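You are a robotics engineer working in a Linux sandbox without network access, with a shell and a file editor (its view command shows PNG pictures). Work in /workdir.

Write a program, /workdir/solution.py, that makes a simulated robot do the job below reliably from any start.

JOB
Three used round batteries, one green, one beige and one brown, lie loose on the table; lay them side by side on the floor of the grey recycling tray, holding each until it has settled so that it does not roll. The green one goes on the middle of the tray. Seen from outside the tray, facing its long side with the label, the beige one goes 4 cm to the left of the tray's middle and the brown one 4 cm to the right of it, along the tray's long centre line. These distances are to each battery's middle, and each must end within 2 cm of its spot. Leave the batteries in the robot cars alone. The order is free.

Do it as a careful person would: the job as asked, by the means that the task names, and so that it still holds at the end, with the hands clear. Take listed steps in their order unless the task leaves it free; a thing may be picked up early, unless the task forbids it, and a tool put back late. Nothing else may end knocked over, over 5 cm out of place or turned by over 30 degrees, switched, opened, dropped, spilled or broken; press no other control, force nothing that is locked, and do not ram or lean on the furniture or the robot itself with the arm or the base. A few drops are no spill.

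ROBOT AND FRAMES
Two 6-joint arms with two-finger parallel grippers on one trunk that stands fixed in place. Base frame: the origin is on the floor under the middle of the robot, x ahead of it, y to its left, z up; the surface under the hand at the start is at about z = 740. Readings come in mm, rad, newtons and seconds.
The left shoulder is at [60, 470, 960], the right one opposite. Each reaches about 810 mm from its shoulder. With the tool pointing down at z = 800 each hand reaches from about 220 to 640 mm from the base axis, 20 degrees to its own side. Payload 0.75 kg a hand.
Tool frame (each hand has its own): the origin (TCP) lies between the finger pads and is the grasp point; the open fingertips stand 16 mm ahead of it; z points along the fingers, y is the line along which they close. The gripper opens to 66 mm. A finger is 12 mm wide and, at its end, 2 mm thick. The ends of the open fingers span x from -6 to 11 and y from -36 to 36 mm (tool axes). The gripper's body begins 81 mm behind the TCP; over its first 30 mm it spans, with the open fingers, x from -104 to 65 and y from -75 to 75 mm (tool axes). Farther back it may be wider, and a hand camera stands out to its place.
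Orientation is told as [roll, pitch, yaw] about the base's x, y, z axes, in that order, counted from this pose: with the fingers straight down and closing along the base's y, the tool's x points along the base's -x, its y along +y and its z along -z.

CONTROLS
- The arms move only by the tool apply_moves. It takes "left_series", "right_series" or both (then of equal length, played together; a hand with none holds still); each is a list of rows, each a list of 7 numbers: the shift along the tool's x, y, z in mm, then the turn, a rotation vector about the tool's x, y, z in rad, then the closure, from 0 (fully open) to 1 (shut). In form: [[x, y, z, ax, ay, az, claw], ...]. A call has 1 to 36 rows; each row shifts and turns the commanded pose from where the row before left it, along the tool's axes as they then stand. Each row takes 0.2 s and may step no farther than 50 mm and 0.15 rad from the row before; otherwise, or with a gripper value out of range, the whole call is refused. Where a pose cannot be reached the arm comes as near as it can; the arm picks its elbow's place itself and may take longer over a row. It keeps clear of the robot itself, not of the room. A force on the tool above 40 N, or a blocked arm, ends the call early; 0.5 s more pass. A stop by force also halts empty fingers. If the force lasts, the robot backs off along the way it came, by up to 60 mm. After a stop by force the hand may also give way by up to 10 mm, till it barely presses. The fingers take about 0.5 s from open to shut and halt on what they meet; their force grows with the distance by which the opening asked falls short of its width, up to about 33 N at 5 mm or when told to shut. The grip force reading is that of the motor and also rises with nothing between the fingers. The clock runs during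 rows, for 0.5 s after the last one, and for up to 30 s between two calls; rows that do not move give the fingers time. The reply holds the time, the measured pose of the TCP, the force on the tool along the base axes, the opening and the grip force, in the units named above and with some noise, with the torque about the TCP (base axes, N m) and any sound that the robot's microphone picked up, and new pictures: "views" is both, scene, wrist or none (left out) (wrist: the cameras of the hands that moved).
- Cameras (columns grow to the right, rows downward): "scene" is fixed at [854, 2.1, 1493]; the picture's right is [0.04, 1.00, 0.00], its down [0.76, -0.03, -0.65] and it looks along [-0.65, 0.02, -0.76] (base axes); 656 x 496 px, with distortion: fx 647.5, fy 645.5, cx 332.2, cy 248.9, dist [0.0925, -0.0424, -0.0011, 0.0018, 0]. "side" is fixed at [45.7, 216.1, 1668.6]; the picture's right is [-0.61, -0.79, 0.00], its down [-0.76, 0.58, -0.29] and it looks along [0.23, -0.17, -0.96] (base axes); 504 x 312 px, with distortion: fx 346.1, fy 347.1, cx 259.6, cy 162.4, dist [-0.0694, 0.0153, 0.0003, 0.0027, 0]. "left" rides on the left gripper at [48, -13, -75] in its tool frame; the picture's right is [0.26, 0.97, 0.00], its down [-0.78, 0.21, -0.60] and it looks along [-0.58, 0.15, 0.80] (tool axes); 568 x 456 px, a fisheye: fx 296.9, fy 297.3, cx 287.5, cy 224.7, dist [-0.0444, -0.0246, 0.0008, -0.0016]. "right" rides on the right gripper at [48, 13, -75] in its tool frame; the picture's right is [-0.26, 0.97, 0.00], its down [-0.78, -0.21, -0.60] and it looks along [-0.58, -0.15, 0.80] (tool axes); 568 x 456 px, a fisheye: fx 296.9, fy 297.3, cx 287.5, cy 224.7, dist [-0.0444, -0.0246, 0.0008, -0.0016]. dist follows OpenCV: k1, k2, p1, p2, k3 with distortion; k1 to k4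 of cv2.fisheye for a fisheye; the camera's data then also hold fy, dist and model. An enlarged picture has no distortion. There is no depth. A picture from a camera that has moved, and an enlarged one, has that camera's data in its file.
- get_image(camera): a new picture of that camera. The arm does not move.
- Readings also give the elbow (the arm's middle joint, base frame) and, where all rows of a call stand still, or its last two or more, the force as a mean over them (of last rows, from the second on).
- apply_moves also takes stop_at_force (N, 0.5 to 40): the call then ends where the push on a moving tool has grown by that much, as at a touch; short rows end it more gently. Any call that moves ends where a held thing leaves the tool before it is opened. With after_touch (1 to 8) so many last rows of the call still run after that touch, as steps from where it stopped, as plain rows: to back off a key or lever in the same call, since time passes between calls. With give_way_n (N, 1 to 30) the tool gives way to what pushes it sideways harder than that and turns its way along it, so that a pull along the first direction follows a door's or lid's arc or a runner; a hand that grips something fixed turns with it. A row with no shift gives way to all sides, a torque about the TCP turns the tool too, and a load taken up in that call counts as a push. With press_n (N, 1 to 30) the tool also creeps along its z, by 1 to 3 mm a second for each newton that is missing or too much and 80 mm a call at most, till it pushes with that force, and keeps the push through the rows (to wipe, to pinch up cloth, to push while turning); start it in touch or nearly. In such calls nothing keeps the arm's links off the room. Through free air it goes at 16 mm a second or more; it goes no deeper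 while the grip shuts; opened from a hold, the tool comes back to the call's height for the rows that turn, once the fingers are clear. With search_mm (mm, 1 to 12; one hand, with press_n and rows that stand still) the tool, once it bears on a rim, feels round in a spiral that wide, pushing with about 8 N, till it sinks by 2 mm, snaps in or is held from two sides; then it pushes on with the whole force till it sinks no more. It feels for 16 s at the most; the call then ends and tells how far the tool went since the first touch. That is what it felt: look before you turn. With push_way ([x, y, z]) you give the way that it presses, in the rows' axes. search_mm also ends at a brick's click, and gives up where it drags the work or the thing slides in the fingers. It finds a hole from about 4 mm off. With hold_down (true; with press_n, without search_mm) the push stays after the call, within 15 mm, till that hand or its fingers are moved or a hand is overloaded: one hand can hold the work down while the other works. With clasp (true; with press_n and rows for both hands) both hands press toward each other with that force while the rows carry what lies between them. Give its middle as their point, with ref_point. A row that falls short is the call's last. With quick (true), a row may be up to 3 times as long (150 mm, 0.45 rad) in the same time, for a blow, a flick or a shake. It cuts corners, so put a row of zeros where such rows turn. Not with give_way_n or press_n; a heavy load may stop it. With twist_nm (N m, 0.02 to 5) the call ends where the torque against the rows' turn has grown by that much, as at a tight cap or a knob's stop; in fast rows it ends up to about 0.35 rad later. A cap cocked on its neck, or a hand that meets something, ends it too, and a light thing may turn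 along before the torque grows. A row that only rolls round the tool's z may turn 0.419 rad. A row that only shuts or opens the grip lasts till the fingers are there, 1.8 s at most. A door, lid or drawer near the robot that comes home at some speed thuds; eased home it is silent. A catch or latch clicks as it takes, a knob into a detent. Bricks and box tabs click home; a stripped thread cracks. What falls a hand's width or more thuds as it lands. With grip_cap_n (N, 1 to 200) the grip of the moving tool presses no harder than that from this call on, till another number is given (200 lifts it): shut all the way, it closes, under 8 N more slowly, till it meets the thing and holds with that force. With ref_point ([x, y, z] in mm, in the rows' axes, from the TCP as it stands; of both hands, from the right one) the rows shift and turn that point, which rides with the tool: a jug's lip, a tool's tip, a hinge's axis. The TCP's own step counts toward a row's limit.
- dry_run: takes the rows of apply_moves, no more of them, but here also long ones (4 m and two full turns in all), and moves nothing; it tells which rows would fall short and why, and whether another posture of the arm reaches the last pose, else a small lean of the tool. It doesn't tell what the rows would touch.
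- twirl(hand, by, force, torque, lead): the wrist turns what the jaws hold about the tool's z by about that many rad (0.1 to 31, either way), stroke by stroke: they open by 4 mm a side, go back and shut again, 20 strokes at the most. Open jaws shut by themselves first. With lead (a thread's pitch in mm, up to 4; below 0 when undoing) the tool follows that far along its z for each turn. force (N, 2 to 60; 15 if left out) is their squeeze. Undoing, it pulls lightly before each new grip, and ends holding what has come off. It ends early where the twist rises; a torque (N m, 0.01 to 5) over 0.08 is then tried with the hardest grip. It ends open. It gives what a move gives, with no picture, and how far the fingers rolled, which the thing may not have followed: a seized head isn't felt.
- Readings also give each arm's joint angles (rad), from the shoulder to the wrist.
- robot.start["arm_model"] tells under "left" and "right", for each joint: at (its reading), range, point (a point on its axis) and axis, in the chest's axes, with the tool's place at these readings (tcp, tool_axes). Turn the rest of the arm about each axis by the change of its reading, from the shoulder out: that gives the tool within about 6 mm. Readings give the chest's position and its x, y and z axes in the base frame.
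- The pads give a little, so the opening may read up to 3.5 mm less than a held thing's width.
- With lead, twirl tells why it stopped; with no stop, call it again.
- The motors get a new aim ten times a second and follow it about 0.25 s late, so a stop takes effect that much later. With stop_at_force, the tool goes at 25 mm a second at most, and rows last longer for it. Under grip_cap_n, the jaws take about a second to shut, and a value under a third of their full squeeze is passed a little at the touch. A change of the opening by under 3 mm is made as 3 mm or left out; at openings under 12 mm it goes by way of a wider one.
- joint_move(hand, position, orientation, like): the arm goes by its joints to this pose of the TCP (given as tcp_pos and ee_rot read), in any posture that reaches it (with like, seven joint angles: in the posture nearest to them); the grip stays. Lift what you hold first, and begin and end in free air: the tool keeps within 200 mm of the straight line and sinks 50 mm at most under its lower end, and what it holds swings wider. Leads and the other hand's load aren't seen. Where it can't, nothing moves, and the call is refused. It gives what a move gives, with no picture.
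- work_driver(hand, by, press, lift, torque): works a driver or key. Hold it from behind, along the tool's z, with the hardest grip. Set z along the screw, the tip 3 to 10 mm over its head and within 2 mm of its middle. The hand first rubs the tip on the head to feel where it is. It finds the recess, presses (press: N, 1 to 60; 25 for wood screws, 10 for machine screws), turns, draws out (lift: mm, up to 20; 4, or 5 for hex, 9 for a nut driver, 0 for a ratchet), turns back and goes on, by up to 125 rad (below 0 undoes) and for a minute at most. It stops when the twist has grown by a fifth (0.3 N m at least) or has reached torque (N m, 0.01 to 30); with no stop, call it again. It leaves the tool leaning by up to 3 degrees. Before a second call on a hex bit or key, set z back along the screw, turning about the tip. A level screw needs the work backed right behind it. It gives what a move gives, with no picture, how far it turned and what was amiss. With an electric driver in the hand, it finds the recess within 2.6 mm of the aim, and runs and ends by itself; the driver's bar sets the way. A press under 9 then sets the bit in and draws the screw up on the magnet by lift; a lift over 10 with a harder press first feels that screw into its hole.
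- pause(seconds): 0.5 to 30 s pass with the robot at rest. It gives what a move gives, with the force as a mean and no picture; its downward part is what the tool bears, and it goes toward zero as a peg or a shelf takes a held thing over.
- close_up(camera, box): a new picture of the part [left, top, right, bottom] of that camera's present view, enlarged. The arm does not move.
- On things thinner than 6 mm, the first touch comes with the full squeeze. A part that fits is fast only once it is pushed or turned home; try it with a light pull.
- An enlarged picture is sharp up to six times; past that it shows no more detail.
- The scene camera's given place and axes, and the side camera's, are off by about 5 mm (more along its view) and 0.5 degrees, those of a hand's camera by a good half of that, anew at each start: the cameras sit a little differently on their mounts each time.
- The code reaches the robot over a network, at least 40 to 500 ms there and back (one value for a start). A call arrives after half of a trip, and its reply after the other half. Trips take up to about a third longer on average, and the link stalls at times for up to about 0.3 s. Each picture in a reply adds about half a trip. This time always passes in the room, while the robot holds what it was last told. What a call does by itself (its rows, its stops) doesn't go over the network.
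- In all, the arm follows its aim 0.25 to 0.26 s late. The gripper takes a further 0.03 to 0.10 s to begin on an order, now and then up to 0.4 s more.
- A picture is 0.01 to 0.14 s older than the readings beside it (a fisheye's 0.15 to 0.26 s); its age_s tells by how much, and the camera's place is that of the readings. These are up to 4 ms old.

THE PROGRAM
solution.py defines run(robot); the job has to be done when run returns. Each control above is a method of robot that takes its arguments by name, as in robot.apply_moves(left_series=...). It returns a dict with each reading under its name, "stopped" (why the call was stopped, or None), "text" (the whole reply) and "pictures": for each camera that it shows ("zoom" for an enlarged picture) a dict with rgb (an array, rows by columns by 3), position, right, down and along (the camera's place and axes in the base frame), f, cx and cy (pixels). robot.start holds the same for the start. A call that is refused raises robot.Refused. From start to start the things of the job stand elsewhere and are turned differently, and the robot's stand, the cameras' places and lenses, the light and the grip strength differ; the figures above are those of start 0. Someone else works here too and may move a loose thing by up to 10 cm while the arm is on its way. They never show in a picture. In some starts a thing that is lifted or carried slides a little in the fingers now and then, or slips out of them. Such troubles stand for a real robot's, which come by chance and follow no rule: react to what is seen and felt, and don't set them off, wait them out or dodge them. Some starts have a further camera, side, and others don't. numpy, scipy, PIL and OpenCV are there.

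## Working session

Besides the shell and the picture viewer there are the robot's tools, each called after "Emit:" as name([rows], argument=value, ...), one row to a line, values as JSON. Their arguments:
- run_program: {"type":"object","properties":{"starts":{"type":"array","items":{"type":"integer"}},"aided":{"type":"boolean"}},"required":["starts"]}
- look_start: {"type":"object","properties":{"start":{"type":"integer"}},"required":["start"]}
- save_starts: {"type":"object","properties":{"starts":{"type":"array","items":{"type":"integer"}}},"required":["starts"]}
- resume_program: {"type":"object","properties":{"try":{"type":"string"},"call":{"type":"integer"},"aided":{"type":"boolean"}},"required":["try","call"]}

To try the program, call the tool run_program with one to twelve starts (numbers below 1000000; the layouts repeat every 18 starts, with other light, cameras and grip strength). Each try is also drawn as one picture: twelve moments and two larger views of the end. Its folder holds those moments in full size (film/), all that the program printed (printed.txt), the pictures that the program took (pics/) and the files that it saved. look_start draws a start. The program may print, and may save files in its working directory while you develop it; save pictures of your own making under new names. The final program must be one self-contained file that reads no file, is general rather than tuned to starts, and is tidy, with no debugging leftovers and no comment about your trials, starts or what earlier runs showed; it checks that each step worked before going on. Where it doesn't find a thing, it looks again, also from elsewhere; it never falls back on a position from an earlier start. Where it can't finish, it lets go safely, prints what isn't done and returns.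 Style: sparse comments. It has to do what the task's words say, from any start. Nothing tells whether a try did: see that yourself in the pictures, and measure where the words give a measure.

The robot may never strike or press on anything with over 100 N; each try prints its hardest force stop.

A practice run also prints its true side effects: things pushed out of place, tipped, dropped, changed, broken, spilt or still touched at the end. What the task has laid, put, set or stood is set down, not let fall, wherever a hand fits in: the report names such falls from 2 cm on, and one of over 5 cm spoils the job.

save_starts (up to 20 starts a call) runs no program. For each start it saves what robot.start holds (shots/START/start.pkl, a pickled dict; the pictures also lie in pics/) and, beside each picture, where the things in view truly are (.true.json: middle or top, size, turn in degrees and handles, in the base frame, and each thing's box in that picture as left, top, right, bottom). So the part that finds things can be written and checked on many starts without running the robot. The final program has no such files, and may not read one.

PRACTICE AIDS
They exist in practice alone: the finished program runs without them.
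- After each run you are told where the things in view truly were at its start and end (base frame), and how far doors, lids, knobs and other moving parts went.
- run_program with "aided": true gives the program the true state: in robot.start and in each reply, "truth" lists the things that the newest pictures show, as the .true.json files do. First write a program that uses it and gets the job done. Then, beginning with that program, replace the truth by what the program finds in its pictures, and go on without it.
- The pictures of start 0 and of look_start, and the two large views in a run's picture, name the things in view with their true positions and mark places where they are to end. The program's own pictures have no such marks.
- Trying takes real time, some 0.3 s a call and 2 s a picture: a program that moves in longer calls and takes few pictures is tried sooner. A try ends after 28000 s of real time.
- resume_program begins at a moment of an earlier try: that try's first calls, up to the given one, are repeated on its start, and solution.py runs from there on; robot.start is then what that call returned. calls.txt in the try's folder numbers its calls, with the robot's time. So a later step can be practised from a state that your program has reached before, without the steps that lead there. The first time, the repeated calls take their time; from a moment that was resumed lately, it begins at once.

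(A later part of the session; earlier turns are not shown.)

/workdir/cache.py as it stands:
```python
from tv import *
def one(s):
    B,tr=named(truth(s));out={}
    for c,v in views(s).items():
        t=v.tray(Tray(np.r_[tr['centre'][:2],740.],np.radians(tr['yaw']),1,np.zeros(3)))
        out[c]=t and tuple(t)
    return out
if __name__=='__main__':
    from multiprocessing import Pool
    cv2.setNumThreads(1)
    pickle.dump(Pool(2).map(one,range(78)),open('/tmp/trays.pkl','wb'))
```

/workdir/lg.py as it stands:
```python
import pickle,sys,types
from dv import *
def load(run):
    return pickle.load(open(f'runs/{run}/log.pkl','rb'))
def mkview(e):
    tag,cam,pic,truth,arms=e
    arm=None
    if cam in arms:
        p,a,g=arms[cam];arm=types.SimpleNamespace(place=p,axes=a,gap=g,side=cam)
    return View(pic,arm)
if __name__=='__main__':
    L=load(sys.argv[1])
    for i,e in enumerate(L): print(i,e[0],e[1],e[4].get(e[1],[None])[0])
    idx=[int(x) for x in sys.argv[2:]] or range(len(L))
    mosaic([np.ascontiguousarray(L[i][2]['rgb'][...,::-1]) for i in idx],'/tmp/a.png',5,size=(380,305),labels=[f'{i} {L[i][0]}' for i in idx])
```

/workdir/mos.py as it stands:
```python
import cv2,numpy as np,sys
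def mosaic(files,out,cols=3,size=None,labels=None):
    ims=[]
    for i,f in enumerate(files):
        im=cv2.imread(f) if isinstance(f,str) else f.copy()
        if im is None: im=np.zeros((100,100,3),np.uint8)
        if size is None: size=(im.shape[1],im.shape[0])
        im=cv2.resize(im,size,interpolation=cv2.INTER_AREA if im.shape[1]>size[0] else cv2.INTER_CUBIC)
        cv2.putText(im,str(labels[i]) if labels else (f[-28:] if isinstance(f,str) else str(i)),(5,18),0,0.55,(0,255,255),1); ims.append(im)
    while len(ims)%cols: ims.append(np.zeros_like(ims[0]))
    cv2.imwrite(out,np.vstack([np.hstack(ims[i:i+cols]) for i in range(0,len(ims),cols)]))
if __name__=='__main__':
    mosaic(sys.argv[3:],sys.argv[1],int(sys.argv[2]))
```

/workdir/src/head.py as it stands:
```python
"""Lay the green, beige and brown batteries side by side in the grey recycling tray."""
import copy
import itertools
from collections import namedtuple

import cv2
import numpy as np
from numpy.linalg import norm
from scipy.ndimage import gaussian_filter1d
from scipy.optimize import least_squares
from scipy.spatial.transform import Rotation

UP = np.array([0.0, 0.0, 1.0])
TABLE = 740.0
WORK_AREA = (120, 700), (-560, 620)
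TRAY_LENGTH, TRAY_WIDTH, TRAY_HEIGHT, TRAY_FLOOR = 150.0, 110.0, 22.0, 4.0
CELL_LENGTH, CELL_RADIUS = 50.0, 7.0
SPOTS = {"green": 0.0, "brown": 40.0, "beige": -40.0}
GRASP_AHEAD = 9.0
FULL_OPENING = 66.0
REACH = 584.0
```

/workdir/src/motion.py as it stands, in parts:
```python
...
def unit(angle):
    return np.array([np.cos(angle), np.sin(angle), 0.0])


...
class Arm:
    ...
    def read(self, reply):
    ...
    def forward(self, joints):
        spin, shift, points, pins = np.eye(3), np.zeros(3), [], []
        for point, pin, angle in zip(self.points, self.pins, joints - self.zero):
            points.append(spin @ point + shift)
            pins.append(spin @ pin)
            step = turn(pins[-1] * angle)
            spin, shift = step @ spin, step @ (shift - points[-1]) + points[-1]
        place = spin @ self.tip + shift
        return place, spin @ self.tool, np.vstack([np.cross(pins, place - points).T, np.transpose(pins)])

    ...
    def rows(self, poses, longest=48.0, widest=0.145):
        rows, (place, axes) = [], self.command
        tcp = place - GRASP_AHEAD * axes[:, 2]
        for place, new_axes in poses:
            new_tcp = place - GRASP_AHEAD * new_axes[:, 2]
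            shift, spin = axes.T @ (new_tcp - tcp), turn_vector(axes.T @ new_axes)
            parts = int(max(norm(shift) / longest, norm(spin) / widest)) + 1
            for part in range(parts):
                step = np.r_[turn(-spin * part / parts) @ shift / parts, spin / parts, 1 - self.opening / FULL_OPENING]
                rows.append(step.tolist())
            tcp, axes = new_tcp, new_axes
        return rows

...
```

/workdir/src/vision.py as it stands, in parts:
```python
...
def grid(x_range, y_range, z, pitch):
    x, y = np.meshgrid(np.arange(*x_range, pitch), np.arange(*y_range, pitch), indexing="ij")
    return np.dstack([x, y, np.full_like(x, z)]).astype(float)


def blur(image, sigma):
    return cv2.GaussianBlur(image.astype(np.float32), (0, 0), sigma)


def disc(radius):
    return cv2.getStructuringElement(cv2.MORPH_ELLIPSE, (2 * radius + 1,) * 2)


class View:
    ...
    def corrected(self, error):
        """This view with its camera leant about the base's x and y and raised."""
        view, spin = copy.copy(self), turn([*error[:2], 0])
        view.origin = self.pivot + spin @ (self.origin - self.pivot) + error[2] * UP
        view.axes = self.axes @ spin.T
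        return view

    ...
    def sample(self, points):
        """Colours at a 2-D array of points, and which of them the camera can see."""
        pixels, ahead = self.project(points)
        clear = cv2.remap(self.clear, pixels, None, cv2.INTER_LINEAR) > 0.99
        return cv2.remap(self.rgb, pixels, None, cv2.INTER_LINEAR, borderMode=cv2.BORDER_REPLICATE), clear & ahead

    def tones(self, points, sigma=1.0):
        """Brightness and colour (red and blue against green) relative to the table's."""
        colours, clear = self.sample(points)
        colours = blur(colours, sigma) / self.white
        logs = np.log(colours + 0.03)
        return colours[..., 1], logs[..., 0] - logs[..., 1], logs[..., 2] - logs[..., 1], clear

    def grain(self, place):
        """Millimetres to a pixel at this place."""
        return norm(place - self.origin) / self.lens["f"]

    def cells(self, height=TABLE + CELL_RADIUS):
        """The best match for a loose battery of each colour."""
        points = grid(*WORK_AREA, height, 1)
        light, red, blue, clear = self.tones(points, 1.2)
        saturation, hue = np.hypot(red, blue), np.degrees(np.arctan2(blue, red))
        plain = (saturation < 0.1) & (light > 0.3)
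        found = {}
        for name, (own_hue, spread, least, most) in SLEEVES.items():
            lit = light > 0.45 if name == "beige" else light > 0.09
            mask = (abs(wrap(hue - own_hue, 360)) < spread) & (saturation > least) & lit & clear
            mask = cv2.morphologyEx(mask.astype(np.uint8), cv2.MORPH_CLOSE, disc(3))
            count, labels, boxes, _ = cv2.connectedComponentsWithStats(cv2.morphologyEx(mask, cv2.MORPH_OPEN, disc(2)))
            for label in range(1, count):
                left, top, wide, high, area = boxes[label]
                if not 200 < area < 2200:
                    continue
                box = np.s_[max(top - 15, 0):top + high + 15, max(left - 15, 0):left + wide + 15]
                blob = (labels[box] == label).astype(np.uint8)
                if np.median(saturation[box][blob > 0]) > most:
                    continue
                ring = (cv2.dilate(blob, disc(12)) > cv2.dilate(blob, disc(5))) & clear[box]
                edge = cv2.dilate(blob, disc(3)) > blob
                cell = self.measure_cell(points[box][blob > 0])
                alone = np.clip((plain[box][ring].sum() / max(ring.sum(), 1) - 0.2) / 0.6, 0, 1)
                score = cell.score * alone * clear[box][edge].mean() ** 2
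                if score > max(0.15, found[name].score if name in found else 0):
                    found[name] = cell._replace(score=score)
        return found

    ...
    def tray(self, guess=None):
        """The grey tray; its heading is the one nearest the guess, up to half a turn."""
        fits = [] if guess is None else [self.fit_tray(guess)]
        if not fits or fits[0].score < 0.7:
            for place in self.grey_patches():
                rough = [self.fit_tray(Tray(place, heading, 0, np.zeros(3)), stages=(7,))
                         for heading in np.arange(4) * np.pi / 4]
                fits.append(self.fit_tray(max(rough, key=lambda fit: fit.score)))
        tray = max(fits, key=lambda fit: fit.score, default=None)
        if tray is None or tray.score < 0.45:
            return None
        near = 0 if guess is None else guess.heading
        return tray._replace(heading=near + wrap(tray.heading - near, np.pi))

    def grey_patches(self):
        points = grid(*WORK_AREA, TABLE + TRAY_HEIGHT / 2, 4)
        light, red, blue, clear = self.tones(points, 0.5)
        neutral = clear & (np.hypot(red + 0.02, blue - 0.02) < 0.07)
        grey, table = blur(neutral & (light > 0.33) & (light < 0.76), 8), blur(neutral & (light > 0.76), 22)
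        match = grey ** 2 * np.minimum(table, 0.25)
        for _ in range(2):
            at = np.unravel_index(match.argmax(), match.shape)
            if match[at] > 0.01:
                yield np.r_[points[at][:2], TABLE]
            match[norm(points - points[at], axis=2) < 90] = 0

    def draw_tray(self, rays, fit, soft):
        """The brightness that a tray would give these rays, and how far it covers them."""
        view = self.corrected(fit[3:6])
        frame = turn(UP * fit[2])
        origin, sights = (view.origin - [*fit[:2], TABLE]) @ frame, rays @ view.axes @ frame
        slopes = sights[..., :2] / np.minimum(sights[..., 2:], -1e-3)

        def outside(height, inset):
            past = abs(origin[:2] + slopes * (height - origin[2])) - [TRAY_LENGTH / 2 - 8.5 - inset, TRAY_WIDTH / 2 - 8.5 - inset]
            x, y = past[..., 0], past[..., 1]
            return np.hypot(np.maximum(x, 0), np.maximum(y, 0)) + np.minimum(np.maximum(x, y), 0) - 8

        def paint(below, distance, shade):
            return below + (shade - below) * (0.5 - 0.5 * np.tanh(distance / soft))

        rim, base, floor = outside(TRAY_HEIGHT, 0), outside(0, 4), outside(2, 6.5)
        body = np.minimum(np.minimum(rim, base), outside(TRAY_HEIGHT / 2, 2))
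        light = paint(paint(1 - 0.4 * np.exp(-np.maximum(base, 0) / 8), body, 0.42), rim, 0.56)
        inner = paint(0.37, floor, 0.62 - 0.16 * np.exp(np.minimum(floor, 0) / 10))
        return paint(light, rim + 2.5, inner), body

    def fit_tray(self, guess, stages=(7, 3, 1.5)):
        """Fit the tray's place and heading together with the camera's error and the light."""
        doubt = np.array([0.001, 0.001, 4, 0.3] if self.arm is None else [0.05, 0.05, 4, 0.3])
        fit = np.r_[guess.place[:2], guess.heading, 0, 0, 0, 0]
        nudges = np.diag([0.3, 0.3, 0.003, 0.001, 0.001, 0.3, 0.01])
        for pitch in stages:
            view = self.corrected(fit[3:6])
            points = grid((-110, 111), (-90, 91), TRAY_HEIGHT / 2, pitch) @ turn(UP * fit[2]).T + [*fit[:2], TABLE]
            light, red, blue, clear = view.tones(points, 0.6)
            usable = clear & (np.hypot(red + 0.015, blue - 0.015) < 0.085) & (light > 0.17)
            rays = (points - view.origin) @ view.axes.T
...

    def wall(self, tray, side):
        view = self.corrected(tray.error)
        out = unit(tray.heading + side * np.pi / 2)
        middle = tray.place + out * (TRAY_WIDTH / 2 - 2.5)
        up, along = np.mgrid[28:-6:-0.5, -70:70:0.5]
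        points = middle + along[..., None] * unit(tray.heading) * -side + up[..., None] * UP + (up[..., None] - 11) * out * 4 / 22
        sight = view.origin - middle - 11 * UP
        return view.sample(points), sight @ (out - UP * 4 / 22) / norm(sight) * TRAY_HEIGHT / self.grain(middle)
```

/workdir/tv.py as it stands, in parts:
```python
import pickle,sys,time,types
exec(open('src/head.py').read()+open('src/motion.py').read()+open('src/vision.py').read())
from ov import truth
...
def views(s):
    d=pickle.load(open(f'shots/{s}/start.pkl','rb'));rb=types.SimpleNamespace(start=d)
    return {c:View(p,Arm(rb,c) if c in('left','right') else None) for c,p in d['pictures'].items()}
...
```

```bash
cd /workdir && python - <<'EOF'
s=open('src/vision.py').read()
a=s.index('    def wall(self')
s=s[:a]+'''    def label(self, tray, side):
        """How much brighter a long wall's middle is than its ends, and how many pixels high it shows."""
        view, along, out = self.corrected(tray.error), unit(tray.heading), unit(tray.heading + side * np.pi / 2)
        middle = tray.place + out * (TRAY_WIDTH / 2 - 2.5) + UP * TRAY_HEIGHT / 2
        sight = (view.origin - middle) / norm(view.origin - middle)
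        height = TRAY_HEIGHT * sight @ (out - 0.18 * UP)
        across = np.cross(sight, along) / norm(np.cross(sight, along))
        rows, columns = np.mgrid[-6:6.1:0.5, -52:53]
        light, red, blue, clear = view.tones(middle + rows[..., None] * across + columns[..., None] * along, 1.5)
        parts = np.s_[:, :20], np.s_[:, 32:73], np.s_[:, -20:]
        usable = clear & (np.hypot(red, blue) < 0.15) & (light > 0.15)
        shown = np.min([usable[part].mean(axis=1) for part in parts], axis=0) > 0.7
        if height < 2 or shown.mean() < 0.6:
            return 0.0, 0.0
        left, centre, right = (np.average(light[part][shown], 1, usable[part][shown]) for part in parts)
        return (centre / np.maximum(left, right)).max() - 1, height / self.grain(middle)

    def room(self, points, pitch):
        """The distance from each point of a grid to the nearest thing that is not bare table."""
        light, red, blue, clear = self.tones(points, 1.5 / pitch)
        local = cv2.morphologyEx(light * clear, cv2.MORPH_CLOSE, disc(int(40 / pitch)))
        bare = clear & (light > np.maximum(0.8 * local, 0.68)) & (np.hypot(red, blue) < 0.07)
        return pitch * cv2.distanceTransform(np.pad(bare, 1).astype(np.uint8), cv2.DIST_L2, 5)[1:-1, 1:-1]
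'''
a=s.index('    def grey_patches');b=s.index('    def draw_tray')
s=s[:a]+'''    def grey_patches(self):
        """Places that are grey and have table on two opposite sides."""
        points = grid(*WORK_AREA, TABLE + TRAY_HEIGHT / 2, 4)
        light, red, blue, clear = self.tones(points, 0.5)
        neutral = clear & (np.hypot(red + 0.02, blue - 0.02) < 0.07)
        grey, table = blur(neutral & (light > 0.33) & (light < 0.76), 8), blur(neutral & (light > 0.76), 6)
        shifts = [24 * unit(angle)[:2] for angle in np.arange(6) * np.pi / 6]
        flanked = np.mean([shift(table, way, order=0) * shift(table, -way, order=0) for way in shifts], axis=0)
        match = grey ** 2 * (flanked + 0.05 * blur(table, 22))
        for _ in range(3):
            at = np.unravel_index(match.argmax(), match.shape)
            if match[at] > 0.002:
                yield np.r_[points[at][:2], TABLE]
            match[norm(points - points[at], axis=2) < 70] = 0

'''+s[b:]
s=s.replace('''                fits.append(self.fit_tray(max(rough, key=lambda fit: fit.score)))
''','''                fits.append(self.fit_tray(max(rough, key=lambda fit: fit.score)))
                if fits[-1].score > 0.7:
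                    break
''')
s=s.replace("[0.001, 0.001, 4, 0.3] if self.arm is None","[0.001, 0.001, 2, 0.3] if self.arm is None")
s=s.replace("def cells(self, height=TABLE + CELL_RADIUS):","def cells(self):").replace("points = grid(*WORK_AREA, height, 1)","points = grid(*WORK_AREA, CELL_HEIGHT, 1)")
open('src/vision.py','w').write(s)
h=open('src/head.py').read()
h=h.replace("from scipy.ndimage import gaussian_filter1d\nfrom scipy.optimize import least_squares\n","from scipy.ndimage import shift\n")
h=h.replace("WORK_AREA = (120, 700), (-560, 620)","WORK_AREA = (150, 700), (-600, 600)")
h=h.replace("TRAY_LENGTH, TRAY_WIDTH, TRAY_HEIGHT, TRAY_FLOOR = 150.0, 110.0, 22.0, 4.0","TRAY_LENGTH, TRAY_WIDTH, TRAY_HEIGHT = 150.0, 110.0, 22.0")
h=h.replace("SPOTS =","CELL_HEIGHT = TABLE + CELL_RADIUS + 2\nSPOTS =")
open('src/head.py','w').write(h)
m=open('src/motion.py').read()
m=m.replace("spin, shift, points, pins = np.eye(3), np.zeros(3), [], []","spin, offset, points, pins = np.eye(3), np.zeros(3), [], []").replace("spin @ point + shift","spin @ point + offset").replace("spin, shift = step @ spin, step @ (shift - points[-1]) + points[-1]","spin, offset = step @ spin, step @ (offset - points[-1]) + points[-1]").replace("spin @ self.tip + shift","spin @ self.tip + offset")
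m=m.replace("shift, spin = axes.T","slide, spin = axes.T").replace("norm(shift) / longest","norm(slide) / longest").replace("@ shift / parts","@ slide / parts")
open('src/motion.py','w').write(m)
EOF
export OMP_NUM_THREADS=1 OPENBLAS_NUM_THREADS=1; python tv.py 0 78 | cut -c1-200
```

```text
61.77424955368042
['scene'] green 78 / 78 err [ 6.9 13.6 18.9] yaw [1.3 3.3 6. ] score [85.5 92.4 94.8] miss []
['scene'] brown 78 / 78 err [ 7.2 13.5 19.5] yaw [ 2.5  5.7 13.3] score [34.3 58.1 89.6] miss []
['scene'] beige 78 / 78 err [ 7.4 13.4 19.2] yaw [2.3 5.  7.6] score [66.  85.5 93.4] miss []
['scene'] tray 78 / 78 err [ 7.7 14.8 18.1] yaw [0.2 0.7 1.5] score [57.5 74.6 86.1] miss []
['side'] green 76 / 78 err [ 4.2  6.9 15.9] yaw [0.5 1.  8.6] score [15.  83.3 89.4] miss 
['side'] brown 78 / 78 err [  4.8   8.5 374.8] yaw [2.  3.9 6.4] score [20.6 48.2 72.3] miss 
    BAD (45, 'side', 'brown') [374.8   6.4] 0.21 [ 694.1 -325.8  749. ]
['side'] beige 78 / 78 err [ 4.   6.8 15.6] yaw [0.6 1.9 4.2] score [17.9 78.4 88.4] miss 
['side'] tray 77 / 78 err [ 4.4  7.8 29.6] yaw [ 0.3  0.8 89.9] score [45.3 73.  85.3] miss 
    BAD (58, 'side', 'tray') [ 29.6 -89.9] 0.45 [405.1  86.6 740. ]
    BAD (77, 'side', 'tray') [ 25.3 -89. ] 0.55 [368.1  34.4 740. ]
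['left', 'right'] green 96 / 106 err [17.8 34.6 79.9] yaw [ 2.3  5.8 10.8] score [24.6 74.5 96.8] miss 
['left', 'right'] brown 106 / 115 err [ 17.   43.4 511.7] yaw [ 3.4  9.9 51.8] score [15.7 42.9 86.6] miss 
    BAD (2, 'left', 'brown') [187.3  51.5] 0.31 [ 523.  -269.8  749. ]
    BAD (39, 'left', 'brown') [511.7  20.9] 0.16 [215.6 180.2 749. ]
    BAD (46, 'left', 'brown') [212.   51.8] 0.22 [ 439.3 -167.5  749. ]
['left', 'right'] beige 102 / 102 err [ 17.9 548.4 820.5] yaw [ 3.1 56.5 90. ] score [15.1 19.5 94.7] miss 
    BAD (5, 'right', 'beige') [495.2 -88. ] 0.15 [552.7 -76.4 749. ]
    BAD (7, 'right', 'beige') [591.8  87.8] 0.4 [ 626.9 -276.2  749. ]
    BAD (8, 'left', 'beige') [360.8 -58.6] 0.18 [488.9 -23.2 749. ]
    BAD (16, 'right', 'beige') [812.7 -85.1] 0.16 [ 670.9 -272.9  749. ]
    BAD (20, 'right', 'beige') [613.3   1. ] 0.29 [ 688.2 -335.2  749. ]
    BAD (23, 'right', 'beige') [546.4 -10.1] 0.22 [ 491.5 -159.4  749. ]
    BAD (25, 'right', 'beige') [610.1 -90. ] 0.2 [ 646.  -286.8  749. ]
    BAD (26, 'right', 'beige') [702.3  66. ] 0.18 [ 679.6 -309.5  749. ]
    BAD (30, 'right', 'beige') [548.3  84. ] 0.25 [ 643.8 -304.4  749. ]
    BAD (35, 'right', 'beige') [760.9  82.1] 0.17 [ 649.3 -369.7  749. ]
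    BAD (37, 'right', 'beige') [750.7 -87.7] 0.23 [ 659.1 -344.7  749. ]
    BAD (39, 'right', 'beige') [536.6  12. ] 0.24 [678.1 -87.7 749. ]
    BAD (44, 'right', 'beige') [382.4  -7.6] 0.17 [469.5 -67.6 749. ]
    BAD (52, 'right', 'beige') [820.5 -85.3] 0.21 [ 676.9 -278.5  749. ]
    BAD (54, 'right', 'beige') [456.3  21.2] 0.15 [636.2 -35.5 749. ]
    BAD (59, 'right', 'beige') [547.   2.] 0.21 [ 475.4 -165.3  749. ]
    BAD (61, 'right', 'beige') [613.   88.4] 0.26 [ 635.4 -295.7  749. ]
    BAD (62, 'left', 'beige') [369.8  37.9] 0.18 [515.2  -9.  749. ]
    BAD (64, 'right', 'beige') [431.5 -31.4] 0.3 [394.2 -87.9 749. ]
    BAD (67, 'right', 'beige') [403.4  -3.6] 0.22 [543.1 -81.7 749. ]
    BAD (69, 'right', 'beige') [494.8 -18.9] 0.22 [470.9 -95.5 749. ]
    BAD (70, 'right', 'beige') [548.4   0.2] 0.2 [507.3 -58.6 749. ]
    BAD (72, 'right', 'beige') [455.5 -21.6] 0.18 [578.6 -87.1 749. ]
    BAD (74, 'right', 'beige') [616.1  30. ] 0.28 [ 684.9 -340.8  749. ]
    BAD (77, 'right', 'beige') [544.  -18.1] 0.21 [ 491.3 -156.9  749. ]
['left', 'right'] tray 132 / 156 err [28.3 56.4 99.6] yaw [ 2.3 80.7 89.7] score [46.5 59.9 85.3] miss 
    BAD (4, 'right', 'tray') [ 32.7 -83.3] 0.76 [408.6 134.6 740. ]
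    BAD (13, 'left', 'tray') [10.2 88.8] 0.85 [379.9  81.8 740. ]
    BAD (15, 'left', 'tray') [64.7 83.1] 0.71 [358.9  99.  740. ]
    BAD (23, 'left', 'tray') [28.3 70.2] 0.62 [373.2   6.1 740. ]
    BAD (25, 'right', 'tray') [84.  86.3] 0.88 [386.9 139.9 740. ]
    BAD (26, 'right', 'tray') [ 20.6 -89.7] 0.69 [352.  185.4 740. ]
    BAD (30, 'right', 'tray') [84.8 60.5] 0.47 [377.9 139.  740. ]
    BAD (31, 'left', 'tray') [ 4.4 89.1] 0.56 [386.7  77.  740. ]
    BAD (35, 'right', 'tray') [57.5 84.7] 0.79 [352.4  56.4 740. ]
    BAD (41, 'left', 'tray') [ 28.3 -88.9] 0.73 [371.3   3.1 740. ]
    BAD (48, 'right', 'tray') [88.6 87.6] 0.74 [352.9 156.4 740. ]
    BAD (51, 'left', 'tray') [69.7 75.5] 0.67 [361.4  94.2 740. ]
    BAD (52, 'left', 'tray') [40.  87.7] 0.58 [426.   94.4 740. ]
    BAD (53, 'right', 'tray') [80.7 80.8] 0.81 [362.4  77.6 740. ]
    BAD (62, 'right', 'tray') [ 99.6 -80.1] 0.5 [363.  265.1 740. ]
    BAD (66, 'right', 'tray') [86.9 87.8] 0.75 [352.2 154.8 740. ]
    BAD (71, 'right', 'tray') [19.3 86.5] 0.87 [342.1  19.6 740. ]
    BAD (76, 'right', 'tray') [ 25.7 -89.3] 0.78 [410.9 119.5 740. ]
```

```bash
cd /workdir && export OMP_NUM_THREADS=1 OPENBLAS_NUM_THREADS=1; python cache.py; cat > t3.py <<'EOF'
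from dv import *
T=pickle.load(open('/tmp/trays.pkl','rb'));R=[]
for s in range(78):
    for c,v in views(s).items():
        if T[s][c] is None: continue
        t=Tray(*T[s][c])
        for side in(-1,1):
            k,res=v.label(t,side)
            if res>0: R.append((side,c in('left','right'),round(res,1),round(k,2),s,c,round(t.score,2)))
for side in(-1,1):
  for w in(False,True):
    print('label' if side<0 else 'plain','wrist' if w else 'fixed',' '.join(f'{r[2]}:{r[3]:.2f}'+(f'({r[4]})' if (r[3]<.12)==(side<0) and r[2]>2.5 else '') for r in sorted(R) if r[:2]==(side,w)))
from lg import *
L=load('003_start0');v=mkview(L[3]);t=v.tray(Tray(np.array([369,47,740.]),np.radians(64),1,np.zeros(3)));print(t,v.label(t,1),v.label(t,-1))
EOF
python t3.py
```

```text
label fixed 1.0:0.06 1.1:0.05 1.1:0.10 1.3:0.08 1.3:0.13 1.5:0.17 1.9:0.20 2.0:0.16 2.3:0.13 2.4:0.08 2.4:0.16 2.4:0.17 2.4:0.26 2.5:0.26 2.7:0.27 2.9:0.08(46) 2.9:0.32 3.0:0.25 3.4:0.35 3.6:0.25 4.0:0.40 4.2:0.38 4.9:0.50 5.0:0.41 5.2:0.48 5.5:0.48 5.6:0.30 6.1:0.53 6.7:0.60 7.0:0.56 7.0:0.58 7.3:0.64 7.5:0.54 8.2:0.58 8.3:0.65 10.4:0.62
label wrist 1.7:0.16 2.0:0.18 2.1:0.10 2.7:0.19 3.0:0.25 3.1:0.15 5.6:0.35 5.7:0.43 5.7:0.44
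plain fixed 1.0:-0.00 1.0:0.16 1.1:-0.01 1.1:0.03 1.2:0.01 1.2:0.03 1.9:0.01 2.4:0.02 2.8:0.01 2.8:0.01 3.0:-0.00 3.0:0.01 3.3:-0.03 3.3:0.00 4.0:0.00 4.5:-0.01 5.4:-0.03 7.2:0.01 7.4:-0.00 9.1:0.01 9.3:-0.00
plain wrist 1.8:0.10 2.4:0.00 3.3:-0.07 4.2:0.02 4.3:-0.03 4.4:0.03 4.9:-0.04 6.6:0.01 7.4:-0.03
Tray(place=array([369.1,  59.9, 740. ]), heading=np.float64(1.0255340838702929), score=np.float64(0.7722184909048379), error=array([0. , 0. , 7.2])) (np.float32(-0.03521943), np.float64(15.579819256543752)) (0.0, 0.0)
```

```bash
cd /workdir && export OMP_NUM_THREADS=1 OPENBLAS_NUM_THREADS=1; cat > t5.py <<'EOF'
from dv import *
ims=[];lab=[]
for s in(4,6,8,9,11,15,16,28,31,46):
    for c,v in views(s).items():
        if c in('left','right'): continue
        P=grid((150,600),(-350,350),TABLE,3);r=v.room(P,3);im=v.sample(P)[0].astype(np.uint8)[...,::-1].copy()
        im[r==0]=im[r==0]*.5+np.array([0,0,110]);im[r>55]=im[r>55]*.5+np.array([0,110,0])
        ims.append(im);lab.append(f'{s} {c}')
mosaic(ims,'/tmp/a.png',4,size=(468,300),labels=lab)
EOF
python t5.py
```

```text
(no output)
```

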